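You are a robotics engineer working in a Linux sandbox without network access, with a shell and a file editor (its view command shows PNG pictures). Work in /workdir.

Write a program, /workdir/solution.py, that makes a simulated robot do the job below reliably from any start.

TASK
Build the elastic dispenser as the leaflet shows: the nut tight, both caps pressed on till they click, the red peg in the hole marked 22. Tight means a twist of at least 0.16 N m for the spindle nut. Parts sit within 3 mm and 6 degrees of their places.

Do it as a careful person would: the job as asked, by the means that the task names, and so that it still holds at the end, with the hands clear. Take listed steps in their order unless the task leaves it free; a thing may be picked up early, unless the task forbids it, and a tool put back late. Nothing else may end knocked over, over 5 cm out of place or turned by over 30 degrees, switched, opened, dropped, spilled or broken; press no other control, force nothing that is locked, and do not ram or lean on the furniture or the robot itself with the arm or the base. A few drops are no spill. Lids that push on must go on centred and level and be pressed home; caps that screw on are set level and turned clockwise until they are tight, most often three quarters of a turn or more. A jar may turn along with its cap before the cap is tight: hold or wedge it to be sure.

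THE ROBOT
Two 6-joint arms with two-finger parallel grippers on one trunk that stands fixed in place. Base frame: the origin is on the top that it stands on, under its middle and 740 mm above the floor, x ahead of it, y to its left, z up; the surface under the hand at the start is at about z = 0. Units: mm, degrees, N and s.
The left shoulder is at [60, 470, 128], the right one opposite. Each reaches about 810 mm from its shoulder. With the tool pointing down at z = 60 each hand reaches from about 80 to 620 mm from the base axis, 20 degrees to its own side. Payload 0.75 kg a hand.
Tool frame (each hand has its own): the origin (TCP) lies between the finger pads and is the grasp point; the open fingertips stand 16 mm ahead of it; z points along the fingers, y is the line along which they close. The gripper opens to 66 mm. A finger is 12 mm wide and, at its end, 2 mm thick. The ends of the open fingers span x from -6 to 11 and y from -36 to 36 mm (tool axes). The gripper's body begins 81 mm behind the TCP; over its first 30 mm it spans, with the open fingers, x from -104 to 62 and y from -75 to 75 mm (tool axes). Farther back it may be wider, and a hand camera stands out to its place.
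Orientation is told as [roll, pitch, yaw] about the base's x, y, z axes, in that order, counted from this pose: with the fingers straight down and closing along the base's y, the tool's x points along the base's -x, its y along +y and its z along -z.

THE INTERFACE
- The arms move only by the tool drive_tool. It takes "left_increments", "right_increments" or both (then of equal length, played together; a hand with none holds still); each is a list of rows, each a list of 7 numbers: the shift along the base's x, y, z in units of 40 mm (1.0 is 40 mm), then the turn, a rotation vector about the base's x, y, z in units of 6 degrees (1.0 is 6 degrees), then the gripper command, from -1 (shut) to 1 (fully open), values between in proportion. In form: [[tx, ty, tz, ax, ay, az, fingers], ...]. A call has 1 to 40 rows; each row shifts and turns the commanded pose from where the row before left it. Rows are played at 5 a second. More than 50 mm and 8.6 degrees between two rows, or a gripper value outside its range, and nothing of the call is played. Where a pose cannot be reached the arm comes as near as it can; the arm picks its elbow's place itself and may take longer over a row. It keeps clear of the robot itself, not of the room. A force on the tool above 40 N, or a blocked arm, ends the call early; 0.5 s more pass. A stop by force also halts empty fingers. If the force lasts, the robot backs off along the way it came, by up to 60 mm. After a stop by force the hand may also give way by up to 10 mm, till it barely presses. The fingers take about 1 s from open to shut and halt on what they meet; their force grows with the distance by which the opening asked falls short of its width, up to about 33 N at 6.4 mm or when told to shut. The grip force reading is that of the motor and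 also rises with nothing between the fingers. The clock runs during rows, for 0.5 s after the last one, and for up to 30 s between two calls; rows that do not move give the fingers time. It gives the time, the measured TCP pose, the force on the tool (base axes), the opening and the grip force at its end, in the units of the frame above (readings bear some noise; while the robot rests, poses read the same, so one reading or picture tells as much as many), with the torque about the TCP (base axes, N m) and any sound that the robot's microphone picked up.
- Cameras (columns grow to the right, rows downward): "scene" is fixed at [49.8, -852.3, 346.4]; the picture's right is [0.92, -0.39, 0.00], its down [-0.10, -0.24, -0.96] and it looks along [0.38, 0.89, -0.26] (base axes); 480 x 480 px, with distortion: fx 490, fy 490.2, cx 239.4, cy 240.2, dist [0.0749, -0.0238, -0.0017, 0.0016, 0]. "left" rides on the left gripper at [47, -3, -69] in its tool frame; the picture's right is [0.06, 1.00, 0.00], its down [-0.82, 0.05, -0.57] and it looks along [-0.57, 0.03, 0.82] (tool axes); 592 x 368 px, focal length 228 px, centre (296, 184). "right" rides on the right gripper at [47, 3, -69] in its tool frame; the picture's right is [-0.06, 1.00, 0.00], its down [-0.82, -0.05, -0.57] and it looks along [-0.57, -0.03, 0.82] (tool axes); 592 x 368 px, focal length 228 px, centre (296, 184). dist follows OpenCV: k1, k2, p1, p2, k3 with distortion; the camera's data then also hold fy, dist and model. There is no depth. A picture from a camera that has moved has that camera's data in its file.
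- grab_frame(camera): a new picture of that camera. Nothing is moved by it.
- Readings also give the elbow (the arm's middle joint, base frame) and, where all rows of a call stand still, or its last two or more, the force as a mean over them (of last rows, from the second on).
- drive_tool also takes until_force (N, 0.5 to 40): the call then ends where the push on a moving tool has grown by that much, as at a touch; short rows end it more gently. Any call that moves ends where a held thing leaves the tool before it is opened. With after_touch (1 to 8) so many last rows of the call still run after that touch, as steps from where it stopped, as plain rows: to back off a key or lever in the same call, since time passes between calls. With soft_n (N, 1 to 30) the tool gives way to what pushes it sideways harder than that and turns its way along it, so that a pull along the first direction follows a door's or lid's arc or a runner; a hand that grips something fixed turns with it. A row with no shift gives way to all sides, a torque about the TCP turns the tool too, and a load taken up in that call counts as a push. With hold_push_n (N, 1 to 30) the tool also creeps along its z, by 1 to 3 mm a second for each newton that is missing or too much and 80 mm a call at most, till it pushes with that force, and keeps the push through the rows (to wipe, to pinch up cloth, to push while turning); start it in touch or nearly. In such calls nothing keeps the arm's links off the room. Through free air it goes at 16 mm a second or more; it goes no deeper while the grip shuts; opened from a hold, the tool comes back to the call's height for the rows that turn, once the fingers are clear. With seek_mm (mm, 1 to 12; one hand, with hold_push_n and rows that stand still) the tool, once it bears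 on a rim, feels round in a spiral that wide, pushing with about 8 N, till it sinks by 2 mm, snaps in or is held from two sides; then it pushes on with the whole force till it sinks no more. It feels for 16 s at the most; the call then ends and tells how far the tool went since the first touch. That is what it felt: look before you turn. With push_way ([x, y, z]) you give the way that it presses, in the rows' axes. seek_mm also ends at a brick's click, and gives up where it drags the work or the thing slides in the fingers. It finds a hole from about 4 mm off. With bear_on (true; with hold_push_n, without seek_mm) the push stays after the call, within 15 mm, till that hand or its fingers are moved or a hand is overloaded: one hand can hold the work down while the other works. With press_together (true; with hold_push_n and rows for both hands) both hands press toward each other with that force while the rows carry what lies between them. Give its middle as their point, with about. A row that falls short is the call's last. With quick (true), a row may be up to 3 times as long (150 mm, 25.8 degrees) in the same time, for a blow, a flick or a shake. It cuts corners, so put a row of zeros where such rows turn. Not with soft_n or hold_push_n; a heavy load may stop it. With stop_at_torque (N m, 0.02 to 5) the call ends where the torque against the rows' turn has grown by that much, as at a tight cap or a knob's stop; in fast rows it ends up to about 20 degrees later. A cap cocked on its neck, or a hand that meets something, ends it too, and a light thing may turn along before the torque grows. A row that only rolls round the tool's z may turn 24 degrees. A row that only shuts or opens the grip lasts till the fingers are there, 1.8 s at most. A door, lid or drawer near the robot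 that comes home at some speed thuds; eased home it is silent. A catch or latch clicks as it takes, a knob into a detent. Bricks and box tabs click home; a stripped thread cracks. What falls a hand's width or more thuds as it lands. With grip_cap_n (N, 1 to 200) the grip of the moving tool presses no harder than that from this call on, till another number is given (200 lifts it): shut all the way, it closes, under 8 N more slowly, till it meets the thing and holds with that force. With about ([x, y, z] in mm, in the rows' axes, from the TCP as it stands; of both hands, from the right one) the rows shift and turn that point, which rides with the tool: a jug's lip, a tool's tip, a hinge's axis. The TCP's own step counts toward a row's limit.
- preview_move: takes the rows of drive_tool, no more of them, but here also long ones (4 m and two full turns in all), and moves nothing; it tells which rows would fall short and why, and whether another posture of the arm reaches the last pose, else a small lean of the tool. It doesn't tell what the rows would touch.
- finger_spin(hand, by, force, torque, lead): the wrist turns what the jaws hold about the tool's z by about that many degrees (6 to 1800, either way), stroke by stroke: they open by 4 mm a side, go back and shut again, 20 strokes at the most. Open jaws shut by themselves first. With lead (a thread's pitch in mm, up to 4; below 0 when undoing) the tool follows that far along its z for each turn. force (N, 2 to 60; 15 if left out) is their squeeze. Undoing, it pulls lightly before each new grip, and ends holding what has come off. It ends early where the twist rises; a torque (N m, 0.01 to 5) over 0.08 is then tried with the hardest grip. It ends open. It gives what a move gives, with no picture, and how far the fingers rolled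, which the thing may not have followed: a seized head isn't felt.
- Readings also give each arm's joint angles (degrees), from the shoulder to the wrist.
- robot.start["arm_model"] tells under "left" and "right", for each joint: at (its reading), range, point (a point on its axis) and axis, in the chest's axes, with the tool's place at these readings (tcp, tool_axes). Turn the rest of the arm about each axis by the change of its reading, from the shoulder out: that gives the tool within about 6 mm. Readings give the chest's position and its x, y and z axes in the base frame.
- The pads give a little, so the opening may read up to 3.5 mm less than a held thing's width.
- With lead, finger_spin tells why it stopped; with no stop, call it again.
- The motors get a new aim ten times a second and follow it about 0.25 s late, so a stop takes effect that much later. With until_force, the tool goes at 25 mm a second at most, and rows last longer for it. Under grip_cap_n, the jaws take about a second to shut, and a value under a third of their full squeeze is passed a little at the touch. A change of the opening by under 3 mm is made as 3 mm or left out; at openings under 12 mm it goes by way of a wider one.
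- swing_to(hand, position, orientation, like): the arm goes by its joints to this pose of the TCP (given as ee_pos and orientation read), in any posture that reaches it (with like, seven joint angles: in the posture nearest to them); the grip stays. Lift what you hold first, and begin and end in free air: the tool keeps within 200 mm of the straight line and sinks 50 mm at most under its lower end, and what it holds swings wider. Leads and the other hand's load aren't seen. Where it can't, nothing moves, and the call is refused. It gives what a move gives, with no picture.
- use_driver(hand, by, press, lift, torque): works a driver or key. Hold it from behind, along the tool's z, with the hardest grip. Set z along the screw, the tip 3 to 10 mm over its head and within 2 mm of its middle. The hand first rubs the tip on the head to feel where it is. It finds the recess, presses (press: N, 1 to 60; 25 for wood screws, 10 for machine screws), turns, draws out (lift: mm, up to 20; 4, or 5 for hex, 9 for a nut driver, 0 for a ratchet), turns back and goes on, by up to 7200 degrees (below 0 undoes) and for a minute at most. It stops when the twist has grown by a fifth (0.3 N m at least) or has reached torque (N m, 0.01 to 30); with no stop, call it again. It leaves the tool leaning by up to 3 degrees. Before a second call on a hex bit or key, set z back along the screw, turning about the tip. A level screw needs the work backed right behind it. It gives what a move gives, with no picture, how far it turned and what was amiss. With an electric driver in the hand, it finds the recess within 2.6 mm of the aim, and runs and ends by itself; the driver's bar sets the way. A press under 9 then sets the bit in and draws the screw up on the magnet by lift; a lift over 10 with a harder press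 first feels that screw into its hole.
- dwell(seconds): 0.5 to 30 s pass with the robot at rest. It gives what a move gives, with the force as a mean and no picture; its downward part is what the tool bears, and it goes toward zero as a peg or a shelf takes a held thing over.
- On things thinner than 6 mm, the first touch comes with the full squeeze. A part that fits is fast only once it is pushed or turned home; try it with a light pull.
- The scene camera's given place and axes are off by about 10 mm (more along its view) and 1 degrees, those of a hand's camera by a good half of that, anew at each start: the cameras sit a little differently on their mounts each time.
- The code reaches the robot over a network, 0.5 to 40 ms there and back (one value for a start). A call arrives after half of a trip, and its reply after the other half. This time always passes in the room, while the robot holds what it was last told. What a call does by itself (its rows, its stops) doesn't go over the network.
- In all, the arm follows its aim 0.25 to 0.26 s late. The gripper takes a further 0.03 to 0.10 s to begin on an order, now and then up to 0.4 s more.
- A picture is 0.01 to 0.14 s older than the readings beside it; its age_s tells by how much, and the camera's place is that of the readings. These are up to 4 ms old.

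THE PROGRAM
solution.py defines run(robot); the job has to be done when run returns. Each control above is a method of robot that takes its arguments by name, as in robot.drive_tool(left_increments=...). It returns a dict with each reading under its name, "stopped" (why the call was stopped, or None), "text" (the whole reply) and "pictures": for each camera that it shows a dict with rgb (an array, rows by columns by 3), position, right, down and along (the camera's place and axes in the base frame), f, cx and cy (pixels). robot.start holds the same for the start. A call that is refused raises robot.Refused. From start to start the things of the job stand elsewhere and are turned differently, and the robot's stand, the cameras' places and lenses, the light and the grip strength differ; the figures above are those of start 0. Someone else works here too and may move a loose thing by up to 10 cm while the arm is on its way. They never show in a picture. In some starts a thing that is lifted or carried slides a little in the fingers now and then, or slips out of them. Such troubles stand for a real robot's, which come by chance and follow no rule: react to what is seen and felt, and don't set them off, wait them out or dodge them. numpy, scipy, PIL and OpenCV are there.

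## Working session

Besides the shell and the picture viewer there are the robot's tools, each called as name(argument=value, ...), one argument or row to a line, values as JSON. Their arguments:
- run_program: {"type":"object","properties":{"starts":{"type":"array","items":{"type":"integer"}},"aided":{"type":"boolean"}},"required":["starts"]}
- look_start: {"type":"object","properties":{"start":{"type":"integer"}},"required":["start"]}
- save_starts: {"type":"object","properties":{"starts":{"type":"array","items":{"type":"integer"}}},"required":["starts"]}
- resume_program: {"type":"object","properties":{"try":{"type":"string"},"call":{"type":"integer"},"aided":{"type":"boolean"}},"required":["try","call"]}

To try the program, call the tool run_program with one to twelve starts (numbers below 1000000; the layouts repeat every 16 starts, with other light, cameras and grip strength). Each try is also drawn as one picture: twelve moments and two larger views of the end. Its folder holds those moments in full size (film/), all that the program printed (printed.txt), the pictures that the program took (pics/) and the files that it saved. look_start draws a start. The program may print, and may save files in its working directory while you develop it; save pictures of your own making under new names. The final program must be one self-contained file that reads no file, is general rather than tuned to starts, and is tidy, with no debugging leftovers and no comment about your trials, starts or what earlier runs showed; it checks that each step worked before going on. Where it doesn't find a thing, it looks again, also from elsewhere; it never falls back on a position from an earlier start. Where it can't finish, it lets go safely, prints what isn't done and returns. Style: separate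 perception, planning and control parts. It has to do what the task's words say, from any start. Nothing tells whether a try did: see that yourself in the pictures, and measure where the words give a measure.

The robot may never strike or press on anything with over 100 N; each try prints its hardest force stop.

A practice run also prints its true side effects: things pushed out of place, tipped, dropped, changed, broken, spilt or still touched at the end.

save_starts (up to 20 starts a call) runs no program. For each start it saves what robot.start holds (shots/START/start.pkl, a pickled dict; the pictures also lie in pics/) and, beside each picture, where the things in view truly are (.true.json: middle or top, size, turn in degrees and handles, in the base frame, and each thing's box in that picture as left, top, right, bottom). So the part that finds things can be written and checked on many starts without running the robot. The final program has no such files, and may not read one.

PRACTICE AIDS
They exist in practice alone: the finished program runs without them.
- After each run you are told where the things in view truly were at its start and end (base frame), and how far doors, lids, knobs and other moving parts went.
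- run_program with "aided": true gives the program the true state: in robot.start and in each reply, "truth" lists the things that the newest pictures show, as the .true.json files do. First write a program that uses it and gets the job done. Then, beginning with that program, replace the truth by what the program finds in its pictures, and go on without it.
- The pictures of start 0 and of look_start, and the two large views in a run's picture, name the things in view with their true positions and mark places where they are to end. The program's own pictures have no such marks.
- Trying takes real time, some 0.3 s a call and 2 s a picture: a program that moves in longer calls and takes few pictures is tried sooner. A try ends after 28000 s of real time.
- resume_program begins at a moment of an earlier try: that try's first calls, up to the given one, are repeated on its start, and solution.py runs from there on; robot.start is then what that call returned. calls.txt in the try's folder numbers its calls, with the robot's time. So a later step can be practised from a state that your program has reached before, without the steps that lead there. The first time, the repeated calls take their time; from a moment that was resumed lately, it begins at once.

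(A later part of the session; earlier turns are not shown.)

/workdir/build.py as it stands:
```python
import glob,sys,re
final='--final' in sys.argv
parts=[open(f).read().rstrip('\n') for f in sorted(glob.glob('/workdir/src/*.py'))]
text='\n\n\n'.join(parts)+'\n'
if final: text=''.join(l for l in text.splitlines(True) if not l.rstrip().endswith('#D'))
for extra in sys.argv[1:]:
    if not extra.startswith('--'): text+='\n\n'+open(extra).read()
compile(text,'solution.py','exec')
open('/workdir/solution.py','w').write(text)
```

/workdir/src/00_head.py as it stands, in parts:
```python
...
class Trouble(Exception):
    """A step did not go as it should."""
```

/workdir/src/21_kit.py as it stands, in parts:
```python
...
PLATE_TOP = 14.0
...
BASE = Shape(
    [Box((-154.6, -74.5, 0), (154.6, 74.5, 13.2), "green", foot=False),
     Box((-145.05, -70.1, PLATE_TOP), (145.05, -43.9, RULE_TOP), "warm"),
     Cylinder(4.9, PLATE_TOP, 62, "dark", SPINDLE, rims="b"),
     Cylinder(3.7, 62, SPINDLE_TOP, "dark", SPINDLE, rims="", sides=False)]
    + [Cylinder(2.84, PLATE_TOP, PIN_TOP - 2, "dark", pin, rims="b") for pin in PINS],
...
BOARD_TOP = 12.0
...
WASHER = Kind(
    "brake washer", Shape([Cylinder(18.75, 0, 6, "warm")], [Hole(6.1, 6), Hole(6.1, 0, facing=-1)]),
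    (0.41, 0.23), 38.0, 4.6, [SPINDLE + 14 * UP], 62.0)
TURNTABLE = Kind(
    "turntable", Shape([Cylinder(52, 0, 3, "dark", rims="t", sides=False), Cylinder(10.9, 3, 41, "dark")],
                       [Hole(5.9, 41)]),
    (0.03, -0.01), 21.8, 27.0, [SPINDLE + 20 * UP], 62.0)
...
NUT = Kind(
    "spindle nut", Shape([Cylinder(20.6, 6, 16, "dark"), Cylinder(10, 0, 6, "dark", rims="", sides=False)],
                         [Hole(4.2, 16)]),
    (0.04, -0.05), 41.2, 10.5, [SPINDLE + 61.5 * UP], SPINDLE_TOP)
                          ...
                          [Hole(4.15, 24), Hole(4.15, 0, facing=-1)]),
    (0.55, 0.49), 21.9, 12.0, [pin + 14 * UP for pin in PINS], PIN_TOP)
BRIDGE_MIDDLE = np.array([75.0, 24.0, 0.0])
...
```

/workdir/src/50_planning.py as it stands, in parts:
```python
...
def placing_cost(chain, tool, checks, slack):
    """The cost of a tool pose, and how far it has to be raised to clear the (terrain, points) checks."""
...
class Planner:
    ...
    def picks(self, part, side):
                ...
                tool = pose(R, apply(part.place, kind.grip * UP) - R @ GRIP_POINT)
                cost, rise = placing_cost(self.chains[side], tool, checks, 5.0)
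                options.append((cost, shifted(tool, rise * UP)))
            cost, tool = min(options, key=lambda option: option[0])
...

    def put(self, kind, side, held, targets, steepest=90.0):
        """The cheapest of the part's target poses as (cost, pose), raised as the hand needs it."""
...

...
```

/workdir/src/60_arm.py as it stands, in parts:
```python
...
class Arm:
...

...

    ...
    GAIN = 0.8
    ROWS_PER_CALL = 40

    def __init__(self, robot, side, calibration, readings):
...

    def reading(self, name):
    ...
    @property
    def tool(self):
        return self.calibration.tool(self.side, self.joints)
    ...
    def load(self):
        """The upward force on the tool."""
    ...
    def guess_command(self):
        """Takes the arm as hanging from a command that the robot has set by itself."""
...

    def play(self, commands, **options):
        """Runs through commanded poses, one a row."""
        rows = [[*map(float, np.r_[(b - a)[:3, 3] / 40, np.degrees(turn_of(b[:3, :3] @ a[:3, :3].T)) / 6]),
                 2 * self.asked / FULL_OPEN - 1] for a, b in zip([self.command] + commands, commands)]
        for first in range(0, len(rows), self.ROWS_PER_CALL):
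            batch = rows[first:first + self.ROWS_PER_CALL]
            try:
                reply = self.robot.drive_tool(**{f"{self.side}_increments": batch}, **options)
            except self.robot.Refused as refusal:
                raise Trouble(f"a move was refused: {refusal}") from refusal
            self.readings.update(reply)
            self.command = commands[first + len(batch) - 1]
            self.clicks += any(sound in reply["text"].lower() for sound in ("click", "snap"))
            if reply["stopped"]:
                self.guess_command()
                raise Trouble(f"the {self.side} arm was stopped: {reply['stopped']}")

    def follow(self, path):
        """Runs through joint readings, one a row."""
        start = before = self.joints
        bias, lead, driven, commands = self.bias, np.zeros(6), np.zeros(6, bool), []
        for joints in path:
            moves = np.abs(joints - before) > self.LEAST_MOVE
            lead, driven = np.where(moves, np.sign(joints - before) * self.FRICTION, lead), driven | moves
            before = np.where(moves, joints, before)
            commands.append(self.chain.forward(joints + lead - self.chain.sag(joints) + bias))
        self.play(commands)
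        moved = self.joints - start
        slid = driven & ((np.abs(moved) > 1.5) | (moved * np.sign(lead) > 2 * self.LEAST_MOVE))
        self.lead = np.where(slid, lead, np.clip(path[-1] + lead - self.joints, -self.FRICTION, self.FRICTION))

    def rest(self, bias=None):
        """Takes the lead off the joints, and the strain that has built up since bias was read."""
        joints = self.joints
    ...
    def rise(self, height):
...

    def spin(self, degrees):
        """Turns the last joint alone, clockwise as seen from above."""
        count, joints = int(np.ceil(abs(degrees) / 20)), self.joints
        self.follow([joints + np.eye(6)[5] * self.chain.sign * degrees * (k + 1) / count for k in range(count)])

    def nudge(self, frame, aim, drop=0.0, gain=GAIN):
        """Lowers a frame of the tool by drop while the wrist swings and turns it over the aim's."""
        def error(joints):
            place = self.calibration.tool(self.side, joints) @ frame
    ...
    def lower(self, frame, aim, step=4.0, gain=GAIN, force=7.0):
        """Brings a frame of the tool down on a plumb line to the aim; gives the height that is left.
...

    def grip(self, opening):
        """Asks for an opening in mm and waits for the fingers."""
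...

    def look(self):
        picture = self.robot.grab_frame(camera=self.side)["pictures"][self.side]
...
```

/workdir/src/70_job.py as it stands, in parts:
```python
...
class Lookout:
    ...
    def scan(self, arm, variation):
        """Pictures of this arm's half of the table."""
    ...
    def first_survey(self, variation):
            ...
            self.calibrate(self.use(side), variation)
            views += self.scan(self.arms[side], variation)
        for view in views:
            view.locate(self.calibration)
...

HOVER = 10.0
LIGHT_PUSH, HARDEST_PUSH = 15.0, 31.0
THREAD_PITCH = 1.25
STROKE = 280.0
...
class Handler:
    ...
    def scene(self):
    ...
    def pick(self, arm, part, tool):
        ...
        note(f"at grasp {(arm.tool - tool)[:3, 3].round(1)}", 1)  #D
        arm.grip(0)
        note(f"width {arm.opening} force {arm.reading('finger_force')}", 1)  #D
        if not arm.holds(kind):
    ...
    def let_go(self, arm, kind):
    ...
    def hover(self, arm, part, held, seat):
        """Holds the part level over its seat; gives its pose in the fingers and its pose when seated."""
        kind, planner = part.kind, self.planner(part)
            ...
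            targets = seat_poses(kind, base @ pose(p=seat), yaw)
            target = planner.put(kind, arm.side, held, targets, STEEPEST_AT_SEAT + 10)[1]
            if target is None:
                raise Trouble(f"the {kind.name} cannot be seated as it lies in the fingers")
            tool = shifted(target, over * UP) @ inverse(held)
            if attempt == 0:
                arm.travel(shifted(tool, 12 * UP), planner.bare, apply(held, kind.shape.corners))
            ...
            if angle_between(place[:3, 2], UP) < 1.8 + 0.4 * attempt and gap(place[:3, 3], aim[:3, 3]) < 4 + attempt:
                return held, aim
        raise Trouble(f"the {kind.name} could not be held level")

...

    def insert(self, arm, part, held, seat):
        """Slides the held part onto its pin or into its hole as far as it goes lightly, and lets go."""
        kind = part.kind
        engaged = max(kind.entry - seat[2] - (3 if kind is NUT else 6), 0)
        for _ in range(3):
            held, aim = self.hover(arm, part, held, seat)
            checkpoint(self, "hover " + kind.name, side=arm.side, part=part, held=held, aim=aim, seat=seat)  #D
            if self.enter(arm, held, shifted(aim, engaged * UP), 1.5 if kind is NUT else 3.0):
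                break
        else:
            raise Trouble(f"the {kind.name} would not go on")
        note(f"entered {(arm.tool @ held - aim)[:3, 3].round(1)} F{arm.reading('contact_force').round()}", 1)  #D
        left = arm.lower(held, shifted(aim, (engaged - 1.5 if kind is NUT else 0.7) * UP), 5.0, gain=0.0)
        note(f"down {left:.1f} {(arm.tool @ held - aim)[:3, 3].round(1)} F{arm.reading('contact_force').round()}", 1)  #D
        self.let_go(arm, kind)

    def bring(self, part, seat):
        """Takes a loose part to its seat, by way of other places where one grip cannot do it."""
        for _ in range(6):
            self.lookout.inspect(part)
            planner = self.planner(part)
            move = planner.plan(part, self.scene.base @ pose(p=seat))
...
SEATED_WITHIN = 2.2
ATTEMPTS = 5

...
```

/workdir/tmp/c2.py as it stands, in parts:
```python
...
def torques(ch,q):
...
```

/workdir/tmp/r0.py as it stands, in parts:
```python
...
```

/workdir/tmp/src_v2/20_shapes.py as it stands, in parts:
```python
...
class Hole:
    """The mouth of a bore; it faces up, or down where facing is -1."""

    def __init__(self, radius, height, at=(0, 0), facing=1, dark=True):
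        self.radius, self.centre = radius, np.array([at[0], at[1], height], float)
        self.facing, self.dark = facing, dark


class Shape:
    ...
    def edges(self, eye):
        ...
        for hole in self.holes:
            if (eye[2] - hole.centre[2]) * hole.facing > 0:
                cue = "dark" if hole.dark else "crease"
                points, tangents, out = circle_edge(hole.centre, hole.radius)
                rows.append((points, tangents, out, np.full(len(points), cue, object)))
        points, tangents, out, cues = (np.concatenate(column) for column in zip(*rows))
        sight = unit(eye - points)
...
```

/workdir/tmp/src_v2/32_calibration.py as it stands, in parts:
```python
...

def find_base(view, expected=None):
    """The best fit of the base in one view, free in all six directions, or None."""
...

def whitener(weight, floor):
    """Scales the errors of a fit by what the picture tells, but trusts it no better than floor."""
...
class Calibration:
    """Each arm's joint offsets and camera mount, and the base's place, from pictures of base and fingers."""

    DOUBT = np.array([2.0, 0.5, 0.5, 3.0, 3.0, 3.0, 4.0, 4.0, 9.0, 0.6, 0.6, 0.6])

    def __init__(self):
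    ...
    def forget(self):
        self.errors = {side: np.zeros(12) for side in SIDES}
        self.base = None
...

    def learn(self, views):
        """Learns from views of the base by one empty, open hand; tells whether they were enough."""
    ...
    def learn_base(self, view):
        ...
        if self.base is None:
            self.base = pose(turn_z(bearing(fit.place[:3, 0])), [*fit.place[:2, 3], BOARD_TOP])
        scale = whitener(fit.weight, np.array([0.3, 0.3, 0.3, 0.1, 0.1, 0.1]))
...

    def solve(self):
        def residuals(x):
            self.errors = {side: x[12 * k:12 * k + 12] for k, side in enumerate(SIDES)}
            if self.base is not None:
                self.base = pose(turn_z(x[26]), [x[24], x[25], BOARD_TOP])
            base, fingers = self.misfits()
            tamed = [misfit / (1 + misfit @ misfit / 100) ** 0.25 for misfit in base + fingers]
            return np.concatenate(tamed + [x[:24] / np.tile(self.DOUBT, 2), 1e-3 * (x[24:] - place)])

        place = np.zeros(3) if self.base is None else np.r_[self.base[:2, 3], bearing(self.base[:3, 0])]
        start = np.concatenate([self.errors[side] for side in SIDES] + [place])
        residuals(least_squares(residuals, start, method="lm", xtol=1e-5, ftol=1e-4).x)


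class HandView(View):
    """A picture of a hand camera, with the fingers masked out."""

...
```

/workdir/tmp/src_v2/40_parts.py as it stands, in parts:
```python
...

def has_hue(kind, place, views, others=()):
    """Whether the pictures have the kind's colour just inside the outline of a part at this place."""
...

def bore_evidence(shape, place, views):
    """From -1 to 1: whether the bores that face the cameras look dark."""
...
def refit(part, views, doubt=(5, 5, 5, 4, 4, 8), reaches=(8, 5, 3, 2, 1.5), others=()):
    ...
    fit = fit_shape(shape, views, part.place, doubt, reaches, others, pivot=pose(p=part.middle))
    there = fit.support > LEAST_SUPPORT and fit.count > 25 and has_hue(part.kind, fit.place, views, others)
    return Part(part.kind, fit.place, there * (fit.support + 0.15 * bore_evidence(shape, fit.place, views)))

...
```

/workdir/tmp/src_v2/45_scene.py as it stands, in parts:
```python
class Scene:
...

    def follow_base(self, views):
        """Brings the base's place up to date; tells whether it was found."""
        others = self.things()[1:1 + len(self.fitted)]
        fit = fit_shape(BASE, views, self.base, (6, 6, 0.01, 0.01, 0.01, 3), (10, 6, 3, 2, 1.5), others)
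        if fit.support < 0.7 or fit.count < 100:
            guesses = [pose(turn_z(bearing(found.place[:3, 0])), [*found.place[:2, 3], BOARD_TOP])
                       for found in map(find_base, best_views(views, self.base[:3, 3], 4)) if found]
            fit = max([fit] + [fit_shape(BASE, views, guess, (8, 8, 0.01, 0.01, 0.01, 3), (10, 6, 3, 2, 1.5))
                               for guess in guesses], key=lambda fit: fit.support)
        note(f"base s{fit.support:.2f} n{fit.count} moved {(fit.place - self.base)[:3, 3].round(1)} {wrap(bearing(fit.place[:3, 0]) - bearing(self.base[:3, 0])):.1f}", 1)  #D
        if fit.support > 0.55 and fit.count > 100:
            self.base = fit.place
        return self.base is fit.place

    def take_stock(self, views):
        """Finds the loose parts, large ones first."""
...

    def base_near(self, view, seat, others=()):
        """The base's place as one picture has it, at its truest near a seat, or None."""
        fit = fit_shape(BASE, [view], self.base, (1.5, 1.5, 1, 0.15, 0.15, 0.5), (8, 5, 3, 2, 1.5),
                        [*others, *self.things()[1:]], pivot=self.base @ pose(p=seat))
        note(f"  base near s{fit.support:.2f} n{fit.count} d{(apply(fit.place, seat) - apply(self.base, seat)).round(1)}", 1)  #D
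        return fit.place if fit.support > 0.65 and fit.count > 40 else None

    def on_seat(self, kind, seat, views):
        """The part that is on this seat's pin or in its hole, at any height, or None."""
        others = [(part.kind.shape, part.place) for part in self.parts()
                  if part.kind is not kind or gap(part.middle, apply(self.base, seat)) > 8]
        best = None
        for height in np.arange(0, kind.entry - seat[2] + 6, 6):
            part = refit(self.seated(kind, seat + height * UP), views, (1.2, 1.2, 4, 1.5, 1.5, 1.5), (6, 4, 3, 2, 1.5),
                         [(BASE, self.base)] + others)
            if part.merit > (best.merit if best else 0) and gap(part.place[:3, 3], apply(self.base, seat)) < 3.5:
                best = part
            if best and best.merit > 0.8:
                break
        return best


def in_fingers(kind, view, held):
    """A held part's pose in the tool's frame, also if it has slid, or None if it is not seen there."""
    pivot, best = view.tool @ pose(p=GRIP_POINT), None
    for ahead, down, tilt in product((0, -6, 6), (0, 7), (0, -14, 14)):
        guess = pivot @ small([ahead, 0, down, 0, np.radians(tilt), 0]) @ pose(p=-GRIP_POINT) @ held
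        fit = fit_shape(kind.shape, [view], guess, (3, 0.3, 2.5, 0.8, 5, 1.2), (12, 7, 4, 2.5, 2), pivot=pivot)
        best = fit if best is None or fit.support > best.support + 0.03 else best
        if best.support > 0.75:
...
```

```bash
cd /workdir && cat > tmp/c5.py <<'EOF'
import sys; RUNS=sys.argv[1:]; sys.argv=sys.argv[:1]
exec(open('/workdir/tmp/c2.py').read())
def fwd(ch,q,g):
    swing,sh,el,roll,pitch,spin=np.radians(q); r=np.radians(g[6:])
    upper=turn([0,0,ch.sign*swing])@turn([r[0],0,0])@turn([0,sh,0]); fore=upper@turn([r[1],0,r[2]])@turn([0,el-np.pi/2,0])
    hand=fore@turn([0,0,r[3]])@turn([ch.sign*roll,0,0])@turn([0,0,r[4]])@turn([0,pitch,0])@turn([0,0,r[5]])@turn([ch.sign*spin,0,0])
    p=ch.shoulder+upper@(UPPER_ARM+g[:3])+fore@([FOREARM+g[3],0,g[4]])+hand@[WRIST_TO_TOOL+g[5],0,0]
    return pose(hand@TOOL_IN_WRIST,p)
def fit3(run,side,sl,sr,sf,train=1e9,upto=1e9):
    out,err,fing,base0=pickle.load(open(f'/workdir/tmp/sight_{run}.pkl','rb'))
    S=[o for o in out if o[1]==side and o[0]<upto]; ch=CH[side]
    W=[whitener(o[4],np.array([.3,.3,.3,.1,.1,.1])) for o in S]; fg=[f for f in fing if f[0]==side]; sh=pose(p=ch.shoulder)
    def errs(x,S):
        mount=camera_mount(side)@small(x[6:12]*DEGREES); A=sh@small(x[12:18]*DEGREES)@inverse(sh); sc=np.diag([1,1,1+x[30]/100,1])
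        return [offset_of(inverse(A@fwd(ch,o[2]+x[:6],x[18:30])@mount@pose(o[3][:3,:3],sc[:3,:3]@o[3][:3,3]))@base0) for o in S],mount
    T=[i for i,o in enumerate(S) if o[0]<train]
    def res(x):
        R,mount=errs(x,[S[i] for i in T]); M=[W[i]@r for i,r in zip(T,R)]+[s@offset_of(inverse(mount@seen)) for _,seen,s in fg]
        return np.concatenate([m/(1+m@m/30)**.25 for m in M]+[x[:12]/Calibration.DOUBT/2,x[12:18]/(8,8,4,1,1,.01),x[18:24]/sl,x[24:30]/sr,x[30:]/sf])
    x=least_squares(res,np.r_[err[side],np.zeros(19)],method='lm',ftol=1e-4,xtol=1e-4).x
    R,_=errs(x,S); m=np.array([np.linalg.norm(w@r) for w,r in zip(W,R)])
    return x,m,S
np.set_printoptions(precision=1)
f=lambda m:f'{np.median(m):.1f}/{np.percentile(m,90):.1f}'
for run in RUNS:
    for side in SIDES:
        up={'101':450,'103':750}.get(run[-3:],1e9); t=f'{run[-3:]} {side[0]}'
        for sl,sr,sf in ((.01,.01,.01),(3,.01,.01),(.01,1,.01),(.01,.01,1)):
            x,m,S=fit3(run,side,sl,sr,sf,upto=up); t+=f' | {f(m)}'+(f' {x[18:24]}' if sl>1 else f' {x[24:30]}' if sr>.1 else f' {x[30]:.2f}' if sf>.1 else '')
        x,m,S=fit3(run,side,.01,.01,.01,train=51,upto=up); t+=f' || pred {f(m)}'
        print(t,flush=True)
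EOF
export OMP_NUM_THREADS=1 OPENBLAS_NUM_THREADS=1; (python tmp/c5.py 026_start103 026_start101  > tmp/a.txt &  python tmp/c5.py 026_start105 026_start124 026_start113 > tmp/b.txt; wait); cat tmp/a.txt tmp/b.txt
```

```text
103 l | 2.5/6.3 | 2.3/5.6 [-0.1 -1.  -0.5 -1.1  1.9 -0.1] | 2.6/5.7 [ 0.2  0.1  0.2 -0.2  0.2 -0.2] | 2.5/6.3 -0.04 || pred 2.9/6.5
103 r | 4.8/6.8 | 4.5/6.6 [ 0.7  0.8 -0.7 -0.3 -0.4 -2.7] | 3.5/6.8 [ 0.1  0.2 -0.4  0.1  0.3 -0.6] | 4.9/6.8 0.21 || pred 5.8/10.6
101 l | 1.5/3.0 | 1.3/2.5 [-0.7 -0.1 -0.6 -0.7  0.3 -1.5] | 1.6/2.9 [-0.   0.   0.1 -0.1  0.  -0.1] | 1.4/3.1 0.29 || pred 2.0/3.5
101 r | 1.1/1.4 | 1.0/1.2 [ 0.6  0.5 -0.6 -0.7 -0.2 -0.1] | 1.0/1.3 [ 0.1  0.1 -0.  -0.1  0.1 -0.1] | 1.1/1.4 -0.02 || pred 1.2/1.8
105 l | 2.3/3.6 | 2.0/3.4 [-0.6 -0.2 -0.5 -0.9  0.4 -0.8] | 2.1/3.6 [-0.1  0.   0.2  0.1 -0.1  0. ] | 2.2/3.6 -0.08 || pred 2.7/4.3
105 r | 2.3/4.0 | 2.3/3.6 [ 0.8  0.8  0.3 -0.9  0.9 -0. ] | 2.2/3.9 [-0.   0.  -0.1 -0.1 -0.1  0.2] | 2.3/4.0 -0.01 || pred 3.2/6.6
124 l | 1.8/2.7 | 1.5/2.5 [-0.2 -1.1  0.2 -1.   1.1  0.4] | 1.6/2.6 [ 0.   0.   0.2  0.2 -0.1 -0.1] | 1.7/2.7 0.03 || pred 1.6/3.2
124 r | 2.2/3.4 | 2.0/3.1 [ 0.5  0.6 -0.2 -1.6  0.   0.1] | 2.1/3.0 [-0.4  0.1  0.   0.  -0.1  0.1] | 2.2/3.4 -0.05 || pred 3.2/4.8
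113 l | 1.9/2.7 | 1.7/2.4 [ 0.6 -1.4 -0.6 -1.4  0.9  0.1] | 1.6/2.3 [ 0.   0.   0.1  0.2 -0.1 -0.2] | 1.9/2.6 0.18 || pred 2.1/3.5
113 r | 1.5/2.1 | 1.4/2.0 [ 0.   0.4 -0.1 -1.1 -0.5  0. ] | 1.3/2.1 [ 0.1  0.1 -0.2 -0.  -0.1 -0.1] | 1.5/2.1 0.05 || pred 1.5/3.3
```

```bash
cd /workdir && cat > tmp/c6.py <<'EOF'
import sys; sys.argv=sys.argv[:1]
exec(open('/workdir/tmp/c5.py').read())
np.set_printoptions(precision=1)
for run,side in (('026_start103','right'),('026_start103','left')):
    x,m,S=fit3(run,side,.01,.01,.01,upto=750); out,err,fing,base0=pickle.load(open(f'/workdir/tmp/sight_{run}.pkl','rb')); ch=CH[side]; sh=pose(p=ch.shoulder)
    mount=camera_mount(side)@small(x[6:12]*DEGREES); A=sh@small(x[12:18]*DEGREES)@inverse(sh); prev=S[0][2]
    for o,mm in list(zip(S,m))[:22]:
        W=whitener(o[4],np.array([.1,.1,.1,.03,.03,.03]))
        dq=least_squares(lambda d:np.r_[W@offset_of(inverse(A@ch.forward(o[2]+x[:6]+d)@mount@o[3])@base0),d/.5],np.zeros(6)).x
        print(o[0],o[2].round().astype(int),''.join('+' if d>0 else '-' for d in o[2]-prev),f'm{mm:.1f}',dq,torques(ch,o[2]+x[:6])[3:5].round(2)*10); prev=o[2]
    print()
EOF
export OMP_NUM_THREADS=1 OPENBLAS_NUM_THREADS=1; python tmp/c6.py
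```

```text
3 [64 10 67 -1 88 61] ------ m2.3 [-0.2 -0.  -0.   0.2 -0.   0.1] [-0.3  2.4]
5 [ 69   7  89 -14  65 142] +-+--+ m5.0 [ 0.1 -0.3  0.   0.1  0.3 -0.1] [1.3 2.8]
7 [43 13 94 25 65 38] -+++-- m3.5 [-0.  -0.1  0.4  0.3 -0.4 -0.1] [-3.3  1. ]
9 [ 59 -10 114   1  42  -1] +-+--- m5.0 [ 0.2  0.1 -0.3 -0.   0.3  0.5] [-0.4  4.8]
11 [  50    3  101   16   54 -134] -+-++- m9.5 [ 0.5 -0.6  1.  -0.2 -0.9  0.7] [-2.1  3.1]
13 [ 74  18  81 -22  76 -28] ++--++ m5.7 [ 0.2  0.2 -0.3  0.   0.2  0.2] [2.4 0.9]
23 [72  5 84 -4 94 68] --++++ m2.6 [-0.1 -0.   0.   0.2 -0.1 -0. ] [ 0. -0.]
25 [50  8 79 -3 94 45] -+-++- m4.5 [-0.1  0.  -0.   0.4  0.1  0.2] [-0.  0.]
98 [75 15 76 -3 91 45] ++---- m2.0 [-0.   0.1 -0.2  0.1  0.   0.1] [-0. -0.]
100 [54 18 72 -4 92 24] -+--+- m8.1 [ 0.2 -0.   0.3  0.1 -0.4  0.7] [0. 0.]
102 [ 45  30  69  18  88 -19] -+-+-- m5.4 [ 0.2 -0.2  0.4  0.  -0.4  0.4] [-3.  -0.7]
104 [ 65  29  70 -15  86   5] +-+--+ m6.2 [ 0.2  0.3 -0.6  0.1  0.5  0.4] [ 1.6 -0.4]
305 [71 -4 91 -4 96 91] +-++++ m2.5 [-0.1  0.1 -0.   0.2 -0.   0.1] [ 0.1 -0.1]
309 [ 44  31  68  18  88 -19] -+-+-- m5.3 [ 0.2 -0.4  0.5 -0.  -0.4  0.5] [-2.9 -0.8]
311 [ 65  29  70 -15  86   5] +-+--+ m6.5 [ 0.2  0.3 -0.7  0.1  0.5  0.4] [ 1.6 -0.4]
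361 [74  3 85 -4 94 69] +-++++ m1.5 [-0.1  0.   0.   0.2 -0.1  0. ] [ 0. -0.]
363 [50  8 79 -3 95 45] -+-++- m4.6 [-0.1  0.  -0.   0.3  0.1  0.2] [-0.  0.]
487 [ 46  31  69  18  88 -18] -+-+-- m5.7 [-0.1 -0.2  0.2 -0.1 -0.1 -0.3] [-2.9 -0.8]
530 [ 45  30  61  17  97 -16] ----++ m5.1 [-0.1 -0.1  0.1 -0.2 -0.1 -0.4] [-2.9 -0.8]
532 [ 66  27  64 -15  93   3] +-+--+ m4.2 [-0.1  0.  -0.2 -0.   0.1 -0.5] [ 1.6 -0.2]
572 [ 45  29  62  17  96 -16] -+-++- m4.8 [-0.1 -0.1  0.2 -0.1 -0.1 -0.5] [-2.9 -0.7]
574 [ 66  27  63 -15  93   4] +-+--+ m3.8 [-0.1  0.  -0.1  0.   0.1 -0.6] [ 1.6 -0.2]

28 [62 11 66 -1 88 60] ------ m1.2 [-0.  -0.1  0.   0.   0.  -0.1] [-0.2  2.4]
30 [ 68   1  96 -14  65 143] +-+--+ m2.0 [ 0.  -0.  -0.  -0.   0.  -0.1] [1.5 2.6]
32 [ 40   7 101  25  64  37] -+++-- m1.9 [ 0.  -0.1  0.2  0.  -0.3 -0.2] [-3.2  0.9]
34 [ 57 -17 119   0  43   0] +-+--- m2.2 [-0.1  0.1 -0.1  0.2  0.1 -0.3] [-0.2  4.9]
36 [  47   -4  109   16   53 -135] -+-++- m3.8 [ 0.2 -0.3  0.5 -0.2 -0.6  0.1] [-2.  3.]
38 [ 74  12  89 -22  75 -25] ++--++ m2.1 [-0.1 -0.1  0.1  0.1 -0.  -0.3] [2.6 0.7]
48 [71 -2 91 -2 94 74] --++++ m2.2 [-0.1 -0.1  0.1  0.1  0.1 -0.1] [ 0.  -0.1]
50 [46  3 85 -2 95 50] -+-++- m1.0 [-0.1  0.1 -0.1  0.1  0.1 -0.1] [0. 0.]
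83 [ 50 -29 122  -2  90  78] +-++-+ m2.5 [-0.1  0.2 -0.  -0.1 -0.1 -0.2] [-0.1 -0.1]
85 [ 73   9  84  -3  89 101] ++---+ m2.5 [-0.1 -0.1  0.1  0.1  0.1 -0.2] [ 0. -0.]
87 [51 13 78 -2 91 80] -+-++- m2.6 [-0.  -0.   0.1  0.1 -0.  -0.1] [-0.  0.]
284 [ 34  22  55  -2 100  12] -+-++- m1.8 [ 0.1  0.   0.  -0.1 -0.   0. ] [-0.   0.7]
294 [40 -4 90 -2 97 19] +-+--+ m6.6 [ 0.1  0.1  0.5  0.  -0.8  0.1] [ 0.  -0.1]
348 [72 -3 92 -2 93 75] ++++-+ m1.5 [-0.1 -0.1  0.1  0.1  0.  -0.1] [ 0.  -0.1]
350 [46  2 85 -2 94 49] -+--+- m2.7 [-0.1  0.  -0.1  0.1  0.1 -0.1] [0. 0.]
384 [65 41 50  0 73 -1] ++-+-- m3.0 [ 0.1  0.2 -0.1 -0.3 -0.2  0.1] [-0.2  2.4]
492 [ 26  -7 116  18  84 -24] --+++- m4.0 [ 0.2 -0.1 -0.   0.2  0.1  0.7] [-2.6 -1.6]
494 [ 63 -12 117 -14  79  21] +-+--+ m4.7 [ 0.1  0.4 -0.4  0.2  0.1  0.4] [ 1.5 -0.4]
605 [ 50 -29 122  -2  90  79] --++++ m6.2 [-0.   0.2 -0.2  0.4 -0.1  0.3] [-0. -0.]
609 [51 13 78 -2 92 79] ++--++ m8.7 [-0.1  0.1 -0.1  0.3 -0.2  0.4] [ 0. -0.]
```

```bash
cd /workdir && cat > tmp/t6.py <<'EOF'
exec(open('/workdir/tmp/pv.py').read())
for run in sorted(glob.glob('/workdir/runs/026*')):
    run=run.split('/')[-1]; P=pic_files(run)
    print(run,{s:np.percentile([json.load(open(f[:-4]+'.json'))['age_s'] for c,f in P if s in os.path.basename(f)],[5,50,95]) for s in SIDES})
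EOF
export OMP_NUM_THREADS=1 OPENBLAS_NUM_THREADS=1; python tmp/t6.py
```

```text
026_start101 {'left': array([0.02, 0.04, 0.05]), 'right': array([0.02, 0.04, 0.05])}
026_start102 {'left': array([0.01, 0.03, 0.04]), 'right': array([0.02, 0.04, 0.05])}
026_start103 {'left': array([0.07, 0.09, 0.1 ]), 'right': array([0.07, 0.09, 0.1 ])}
026_start105 {'left': array([0.08, 0.1 , 0.11]), 'right': array([0.08, 0.1 , 0.11])}
026_start113 {'left': array([0.02, 0.03, 0.05]), 'right': array([0.02, 0.03, 0.05])}
026_start115 {'left': array([0.03, 0.04, 0.05]), 'right': array([0.02, 0.04, 0.05])}
026_start124 {'left': array([0.02, 0.04, 0.05]), 'right': array([0.02, 0.03, 0.04])}
026_start130 {'left': array([0.02, 0.03, 0.04]), 'right': array([0.02, 0.03, 0.05])}
```

```bash
cd /workdir && cat > tmp/ed.py <<'EOF'
def sub(path, old, new):
    s=open(path).read(); assert s.count(old)==1, (path, s.count(old), old[:70]); open(path,'w').write(s.replace(old,new))
def between(path, a, b, new):
    s=open(path).read(); i=s.index(a); j=s.index(b,i) if b else len(s); open(path,'w').write(s[:i]+new+s[j:])
S,K,V,C,PT,SC,P,A,J=[f'/workdir/src/{n}.py' for n in ('20_shapes','21_kit','30_vision','32_calibration','40_parts','45_scene','50_planning','60_arm','70_job')]
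EOF
python - <<'EOF'
exec(open('/workdir/tmp/ed.py').read())
# --- arm
between(A,'    def play(','    def rest(','''    def play(self, commands, **options):
        """Runs through commanded poses, one a row, and lets the arm come to rest."""
        commands = commands + commands[-1:] * self.SETTLING_ROWS
        rows = [[*map(float, np.r_[(b - a)[:3, 3] / 40, np.degrees(turn_of(b[:3, :3] @ a[:3, :3].T)) / 6]),
                 2 * self.asked / FULL_OPEN - 1] for a, b in zip([self.command] + commands, commands)]
        for first in range(0, len(rows), self.ROWS_PER_CALL):
            batch = rows[first:first + self.ROWS_PER_CALL]
            try:
                reply = self.robot.drive_tool(**{f"{self.side}_increments": batch}, **options)
            except self.robot.Refused as refusal:
                raise Trouble(f"a move was refused: {refusal}") from refusal
            self.readings.update(reply)
            self.command = commands[first + len(batch) - 1]
            self.clicks += any(sound in reply["text"].lower() for sound in ("click", "snap"))
            if reply["stopped"]:
                self.guess_command()
                raise Trouble(f"the {self.side} arm was stopped: {reply['stopped']}")

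    def follow(self, path):
        """Runs through joint readings, one a row."""
        start = before = self.joints
        bias, lead, driven, commands = self.bias, self.lead, np.zeros(6, bool), []
        for joints in path:
            moves = np.abs(joints - before) > self.LEAST_MOVE
            lead, driven = np.where(moves, np.sign(joints - before) * self.FRICTION, lead), driven | moves
            before = np.where(moves, joints, before)
            commands.append(self.chain.forward(joints + lead - self.chain.sag(joints) + bias))
        self.play(commands)
        moved = self.joints - start
        slid = driven & ((np.abs(moved) > 1.5) | (moved * np.sign(lead) > 2 * self.LEAST_MOVE))
        self.lead = np.where(slid, lead, np.clip(path[-1] + lead - self.joints, -self.FRICTION, self.FRICTION))

''')
sub(A,'    ROWS_PER_CALL = 40\n','    ROWS_PER_CALL, SETTLING_ROWS = 40, 2\n')
between(A,'    def spin(','    def nudge(','''    def spin(self, degrees):
        """Turns the last joint alone, clockwise as seen from above."""
        lead = np.sign(degrees) * self.FRICTION[5]
        count, degrees = int(np.ceil(abs(degrees) / 20)), degrees + lead - self.chain.sign * self.lead[5]
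        self.play([self.command @ pose(turn_z(degrees * (k + 1) / count)) for k in range(count)])
        self.lead[5] = self.chain.sign * lead

''')
between(A,'    def grip(','    def look(','''    def grip(self, opening, squeeze=200.0):
        """Asks for an opening in mm, with no more than a squeeze in N, and waits for the fingers."""
        self.asked = float(np.clip(opening, 0, FULL_OPEN))
        self.play([self.command] * (2 if squeeze > 30 else 8), grip_cap_n=squeeze)

    def holds(self, kind):
        return self.asked == 0 and -9 < self.opening - kind.width < 2

''')
# --- calibration
sub(C,'''    """Each arm's joint offsets and camera mount, and the base's place, from pictures of base and fingers."""

    DOUBT = np.array([2.0, 0.5, 0.5, 3.0, 3.0, 3.0, 4.0, 4.0, 9.0, 0.6, 0.6, 0.6])
''','''    """The errors of each arm, and the base's place, from pictures of base and fingers.

    An arm's errors are its joints' offsets and the misplacements of its camera and of its shoulder.
    """

    DOUBT = np.array([(2.0, 0.5, 0.5, 3.0, 3.0, 3.0), (4.0, 4.0, 9.0, 0.6, 0.6, 0.6), (3.0, 3.0, 3.0, 0.5, 0.8, 0.1)])
''')
sub(C,'np.zeros(12) for side','np.zeros((3, 6)) for side')
between(C,'    def tool(self','    def learn(','''    def stand(self, side):
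        shoulder = pose(p=self.chains[side].shoulder)
        return shoulder @ small(self.errors[side][2] * DEGREES) @ inverse(shoulder)

    def tool(self, side, joints):
        return self.stand(side) @ self.chains[side].forward(joints + self.errors[side][0])

    def joints(self, side, tool):
        """The readings at which the tool truly has this pose."""
        return self.chains[side].backward(inverse(self.stand(side)) @ tool) - self.errors[side][0]

    def mount(self, side):
        return camera_mount(side) @ small(self.errors[side][1] * DEGREES)

''')
between(C,'    def solve(','class HandView','''    def solve(self):
        def residuals(x):
            errors = x[3:].reshape(2, 3, 6)
            self.errors = dict(zip(SIDES, errors))
            if self.base is not None:
                self.base = pose(turn_z(x[2]), [x[0], x[1], BOARD_TOP])
            base, fingers = self.misfits()
            tamed = [misfit / (1 + misfit @ misfit / 40) ** 0.25 for misfit in base + fingers]
            return np.concatenate(tamed + [(errors / self.DOUBT).ravel(), 1e-3 * (x[:3] - place)])

        place = np.zeros(3) if self.base is None else np.r_[self.base[:2, 3], bearing(self.base[:3, 0])]
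        start = np.concatenate([place] + [self.errors[side].ravel() for side in SIDES])
        residuals(least_squares(residuals, start, method="lm", xtol=1e-5, ftol=1e-4).x)


''')
between(C,'def find_base(','def whitener(','''def fit_base(view, guess, doubt, others=(), pivot=None):
    """The base's fit in one view; its many parallel edges ask for a narrow search before wider ones."""
    best = None
    for widest in (3, 6, 12, 20):
        reaches = [reach for reach in (20, 12, 8, 6, 3, 2, 1.5, 1.5) if reach <= widest]
        fit = fit_shape(BASE, [view], guess, doubt, reaches, others, pivot)
        best = fit if best is None or fit.support > best.support + 0.03 else best
        if best.support > 0.85:
            break
    return best


def find_base(view, expected=None):
    """The best fit of the base in one view, free in all six directions, or None."""
    doubt = (20, 20, 20, 5, 5, 5)
    fits = [fit_shape(BASE, [view], guess, doubt, (20, 12, 8, 5, 3, 2, 1.5, 1.5)) for guess in base_guesses(view)[:8]]
    fits += [] if expected is None else [fit_base(view, expected, doubt)]
    fits = [fit for fit in fits if fit.support > 0.6 and fit.count > 150 and abs(fit.place[2, 3] - BOARD_TOP) < 60
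            and angle_between(fit.place[:3, 2], UP) < 16]
    return max(fits, key=lambda fit: fit.support * fit.count, default=None)


def flat_on_board(place):
    return pose(turn_z(bearing(place[:3, 0])), [*place[:2, 3], BOARD_TOP])


''')
sub(C,'self.base = pose(turn_z(bearing(fit.place[:3, 0])), [*fit.place[:2, 3], BOARD_TOP])','self.base = flat_on_board(fit.place)')
# --- scene
between(SC,'    def follow_base(','    def take_stock(','''    def follow_base(self, views):
        """Brings the base's place up to date from the views that show most of it; tells whether it was found."""
        plate = apply(self.base, list(product(range(-140, 141, 35), (-60, 0, 60), [PLATE_TOP])))
        views = sorted(views, key=lambda view: -view.sees(plate).sum())[:4]
        others = self.things()[1:1 + len(self.fitted)]
        fits = [fit_base(view, self.base, (5, 5, 1.5, 0.3, 0.3, 2), others) for view in views]
        note("base " + " ".join(f"s{fit.support:.2f} n{fit.count} {(fit.place - self.base)[:3, 3].round(1)}" for fit in fits), 1)  #D
        fits = [fit for fit in fits if fit.support > 0.7 and fit.count > 100] or list(filter(None, map(find_base, views)))
        if fits:
            self.base = flat_on_board(np.average([fit.place for fit in fits], 0, [fit.count for fit in fits]))
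        return bool(fits)

''')
between(SC,'    def base_near(','def in_fingers(','''    def base_near(self, view, seat, others=()):
        """The base's place as one picture has it, at its truest near a seat, or None if it is not there."""
        fit = fit_base(view, self.base, (1.5, 1.5, 1, 0.15, 0.15, 0.5), [*others, *self.things()[1:]],
                       self.base @ pose(p=seat))
        note(f"  base near s{fit.support:.2f} n{fit.count} d{(apply(fit.place, seat) - apply(self.base, seat)).round(1)}", 1)  #D
        hidden = fit.count <= 40 * fit.support
        return self.base if hidden else fit.place if fit.support > 0.65 else None

    def on_seat(self, kind, seat, views):
        """The part that is on this seat's pin or in its hole, at any height, or None."""
        middle = apply(self.base, seat)
        others = [(BASE, self.base)] + [(part.kind.shape, part.place) for part in self.parts()
                                        if part.kind is not kind or gap(part.middle, middle) > 8]
        best = None
        for height in np.arange(0, kind.entry - seat[2] + 6, 6):
            tilt = 6.0 if height else 1.5
            part = refit(self.seated(kind, seat + height * UP), views, (1.2, 1.2, 3, tilt, tilt, 1.5),
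                         (6, 4, 3, 2, 1.5), others)
            there = gap(part.place[:3, 3], middle) < 3.5 and part.place[2, 3] > middle[2] - 3
            if there and part.merit > (best.merit + 0.05 if best else 0):
                best = part
            if best and best.merit > 0.8:
                break
        return best


''')
sub(SC,'def in_fingers(kind, view, held):','def in_fingers(kind, view, held, others=()):')
sub(SC,'(12, 7, 4, 2.5, 2), pivot=pivot)','(12, 7, 4, 2.5, 2), others, pivot)')
sub(SC,'fit.support > best.support + 0.03 else','fit.support > best.support + 0.06 else')
# --- parts
between(PT,'def has_hue(','def bore_evidence(','''def rim_hue_error(kind, place, views, others=()):
    """The hue_error of what the pictures have just inside the outline of a part at this place."""
    colours = []
    for view in views:
        match = view.edge_matches(kind.shape, place, others, 1.5)
        if match is not None:
            rim = match.cues == kind.shape.solids[0].colour
            if rim.any():
                inside = view.project(apply(place, match.points[rim])) - 2.5 * match.normals[rim]
                colours.append(log_colour(view.sample(view.rgb, inside[None])[0]) - view.grey)
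    return hue_error(kind, np.median(np.concatenate(colours), 0)) if colours else np.inf


''')
sub(PT,'''    there = fit.support > LEAST_SUPPORT and fit.count > 25 and has_hue(part.kind, fit.place, views, others)
''','''    there = (fit.support > LEAST_SUPPORT and fit.count > 25
             and rim_hue_error(part.kind, fit.place, views, others) < 1 + ramp(fit.support, 0.7, 1.0))
''')
sub(K,'(0.55, 0.49), 21.9','(0.55, 0.62), 21.9')
sub(K,'''Shape([Cylinder(18.75, 0, 6, "warm")], [Hole(6.1, 6), Hole(6.1, 0, facing=-1)]),''','''Shape([Cylinder(18.75, 0, 6, "warm")],
                          [Hole(6.1, 6, dark=False, depth=6), Hole(6.1, 0, facing=-1, dark=False, depth=6)]),''')
sub(S,'''    """The mouth of a bore; it faces up, or down where facing is -1."""

    def __init__(self, radius, height, at=(0, 0), facing=1, dark=True):
        self.radius, self.centre = radius, np.array([at[0], at[1], height], float)
        self.facing, self.dark = facing, dark
''','''    """The mouth of a bore; it faces up, or down where facing is -1. With a depth it can be seen through."""

    def __init__(self, radius, height, at=(0, 0), facing=1, dark=True, depth=0):
        self.radius, self.centre = radius, np.array([at[0], at[1], height], float)
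        self.facing, self.dark, self.depth = facing, dark, depth

    def edges(self, eye):
        """The rim, and what shows of the far rim, drawn in the mouth's plane."""
        over = (eye[2] - self.centre[2]) * self.facing
        if over > 0:
            yield circle_edge(self.centre, self.radius)
        if over > 0 and self.depth:
            share = self.depth / (over + self.depth)
            middle = self.centre + share * (eye - self.centre) * (1, 1, 0)
            points, tangents, out = circle_edge(middle, (1 - share) * self.radius)
            within = np.linalg.norm(points - self.centre, axis=1) < self.radius - 1
            yield points[within], tangents[within], out[within]
''')
sub(S,'''            if (eye[2] - hole.centre[2]) * hole.facing > 0:
                cue = "dark" if hole.dark else "crease"
                points, tangents, out = circle_edge(hole.centre, hole.radius)
                rows.append((points, tangents, out, np.full(len(points), cue, object)))
''','''            for points, tangents, out in hole.edges(eye):
                rows.append((points, tangents, out, np.full(len(points), "dark" if hole.dark else "crease", object)))
''')
# --- planning
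sub(P,'''    def put(self, kind, side, held, targets, steepest=90.0):''','''    def put(self, kind, side, held, targets, steepest=90.0, slack=5.0):''')
sub(P,'''                cost, rise = placing_cost(self.chains[side], tool, checks, 5.0)
                best = min''','''                cost, rise = placing_cost(self.chains[side], tool, checks, slack)
                best = min''')
# --- job
sub(J,'''            views += self.scan(self.arms[side], variation)
        for view in views:''','''            scanned = self.scan(self.arms[side], variation)
            for view in best_views(scanned, self.calibration.base[:3, 3], 2):
                self.calibration.learn_base(view)
            views += scanned
        for view in views:''')
sub(J,'''        arm.grip(0)
        note(f"width''','''        arm.grip(0, SOFT_GRIP if kind is WASHER else 200.0)
        note(f"width''')
sub(J,'HOVER = 10.0\n','HOVER = 10.0\nSOFT_GRIP = 10.0\n')
sub(J,'''gives its pose in the fingers and its pose when seated."""''','''gives its poses in the fingers and when seated.

        The third result is how far above the seat the hand has to stop.
        """''')
sub(J,'''STEEPEST_AT_SEAT + 10)[1]''','''STEEPEST_AT_SEAT + 10, 9.0)[1]''')
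sub(J,'''            tool = shifted(target, over * UP) @ inverse(held)
''','''            short = target[2, 3] - apply(base, seat)[2]
            tool = shifted(target, (over - short) * UP) @ inverse(held)
''')
sub(J,'                return held, aim\n','                return held, aim, short\n')
between(J,'    def insert(','    def bring(','''    def insert(self, arm, part, held, seat):
        """Slides the held part onto its pin or into its hole as far as it goes lightly, and lets go."""
        kind = part.kind
        engaged = kind.entry - seat[2] - (3 if kind is NUT else 6)
        for _ in range(4):
            held, aim, short = self.hover(arm, part, held, seat)
            checkpoint(self, "hover " + kind.name, side=arm.side, part=part, held=held, aim=aim, seat=seat)  #D
            if not self.enter(arm, held, shifted(aim, engaged * UP), 1.5 if kind is NUT else 3.0):
                continue
            note(f"entered {(arm.tool @ held - aim)[:3, 3].round(1)} F{arm.reading('contact_force').round()}", 1)  #D
            arm.lower(held, shifted(aim, (engaged - 1.5 if kind is NUT else max(short, 0.7)) * UP), 5.0, gain=0.0)
            note(f"down {(arm.tool @ held - aim)[:3, 3].round(1)} F{arm.reading('contact_force').round()}", 1)  #D
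            view = arm.look()
            seen = in_fingers(kind, view, held, self.scene.things(part))
            keep(view, [(kind.shape, view.tool @ (held if seen is None else seen)), (BASE, self.scene.base)], "down")  #D
            if seen is not None and Part(kind, view.tool @ seen).lean < 9 and (view.tool @ seen - aim)[2, 3] < engaged + 3:
                return self.let_go(arm, kind)
            arm.rise(engaged + 12)
        raise Trouble(f"the {kind.name} would not go on")

''')
sub(J,'ATTEMPTS = 5','ATTEMPTS = 8')
EOF
cat > tmp/t7.py <<'EOF'
exec(open('/workdir/tmp/pv.py').read()); VERB[0]=False
def upgrade(job):
    c=job.lookout.calibration
    for s in SIDES:
        if c.errors[s].size==12: c.errors[s]=np.r_[c.errors[s],np.zeros(6)].reshape(3,6)
    return job
if __name__=='__main__' and 'SKIP' not in globals():
  job=upgrade(cp('026_start101',97)[0]); L=job.lookout; sc=L.scene
  vs=[view_of(f,L.calibration) for c,f in pic_files('026_start101') if 14<c<27 or 39<c<=50]
  allowed=within_work_area(sc.board,GRID)
  sco=np.array([likeness(TURNTABLE,vs,l) for l in (12,0)]).max(0)*allowed
  for p in islice(peaks(sco,29),6):
    near=best_views(vs,p+32*UP,2); part=identify(TURNTABLE,near,p,12,sc.things()[:1]); fit=fit_shape(TURNTABLE.shape,near,part.place,(1,1,1,1,1,1),(1.5,))
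    print(p,sco[cell_of(p)].round(2),show(part),round(fit.support,2),rim_hue_error(TURNTABLE,part.place,near))
  near=best_views(vs,np.array([255,158,32.]),3); part=identify(TURNTABLE,near[:2],np.array([255,158,0.]),12); print(show(part),sco[cell_of(np.array([255,158.]))])
  mont([draw(v,[(TURNTABLE.shape,part.place)],.8) for v in near],3,'/workdir/tmp/m.png')
EOF
export OMP_NUM_THREADS=1 OPENBLAS_NUM_THREADS=1; python build.py tmp/dbg.py tmp/r0.py; python tmp/t7.py
```

```text
[256. 160.   0.] 0.65 turntable[256 160  32]t0m0.00 0.0 inf
[ 494. -402.    0.] 0.44 turntable[ 493 -397   41]t5m0.00 0.27 0.3031425611949154
[420. 200.   0.] 0.41 turntable[417 199  32]t8m0.00 0.36 1.5980496854628925
[364. 332.   0.] 0.29 turntable[363 329  34]t6m0.00 0.34 1.9953116580420234
[ 246. -490.    0.] 0.29 turntable[ 246 -491   33]t3m0.00 0.3 1.534937560271507
[ 424. -578.    0.] 0.25 turntable[ 418 -576   46]t4m0.00 0.22 6.279210228916824
turntable[255 158  32]t0m0.00 0.6469206Traceback (most recent call last):
  File "/workdir/tmp/t7.py", line 16, in <module>
    mont([draw(v,[(TURNTABLE.shape,part.place)],.8) for v in near],3,'/workdir/tmp/m.png')
    ~~~~^^^^^^^^^^^^^^^^^^^^^^^^^^^^^^^^^^^^^^^^^^^^^^^^^^^^^^^^^^^^^^^^^^^^^^^^^^^^^^^^^^
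  File "/workdir/tmp/mont.py", line 5, in mont
    h=max(i.shape[0] for i in ims); w=max(i.shape[1] for i in ims)
ValueError: max() iterable argument is empty
```

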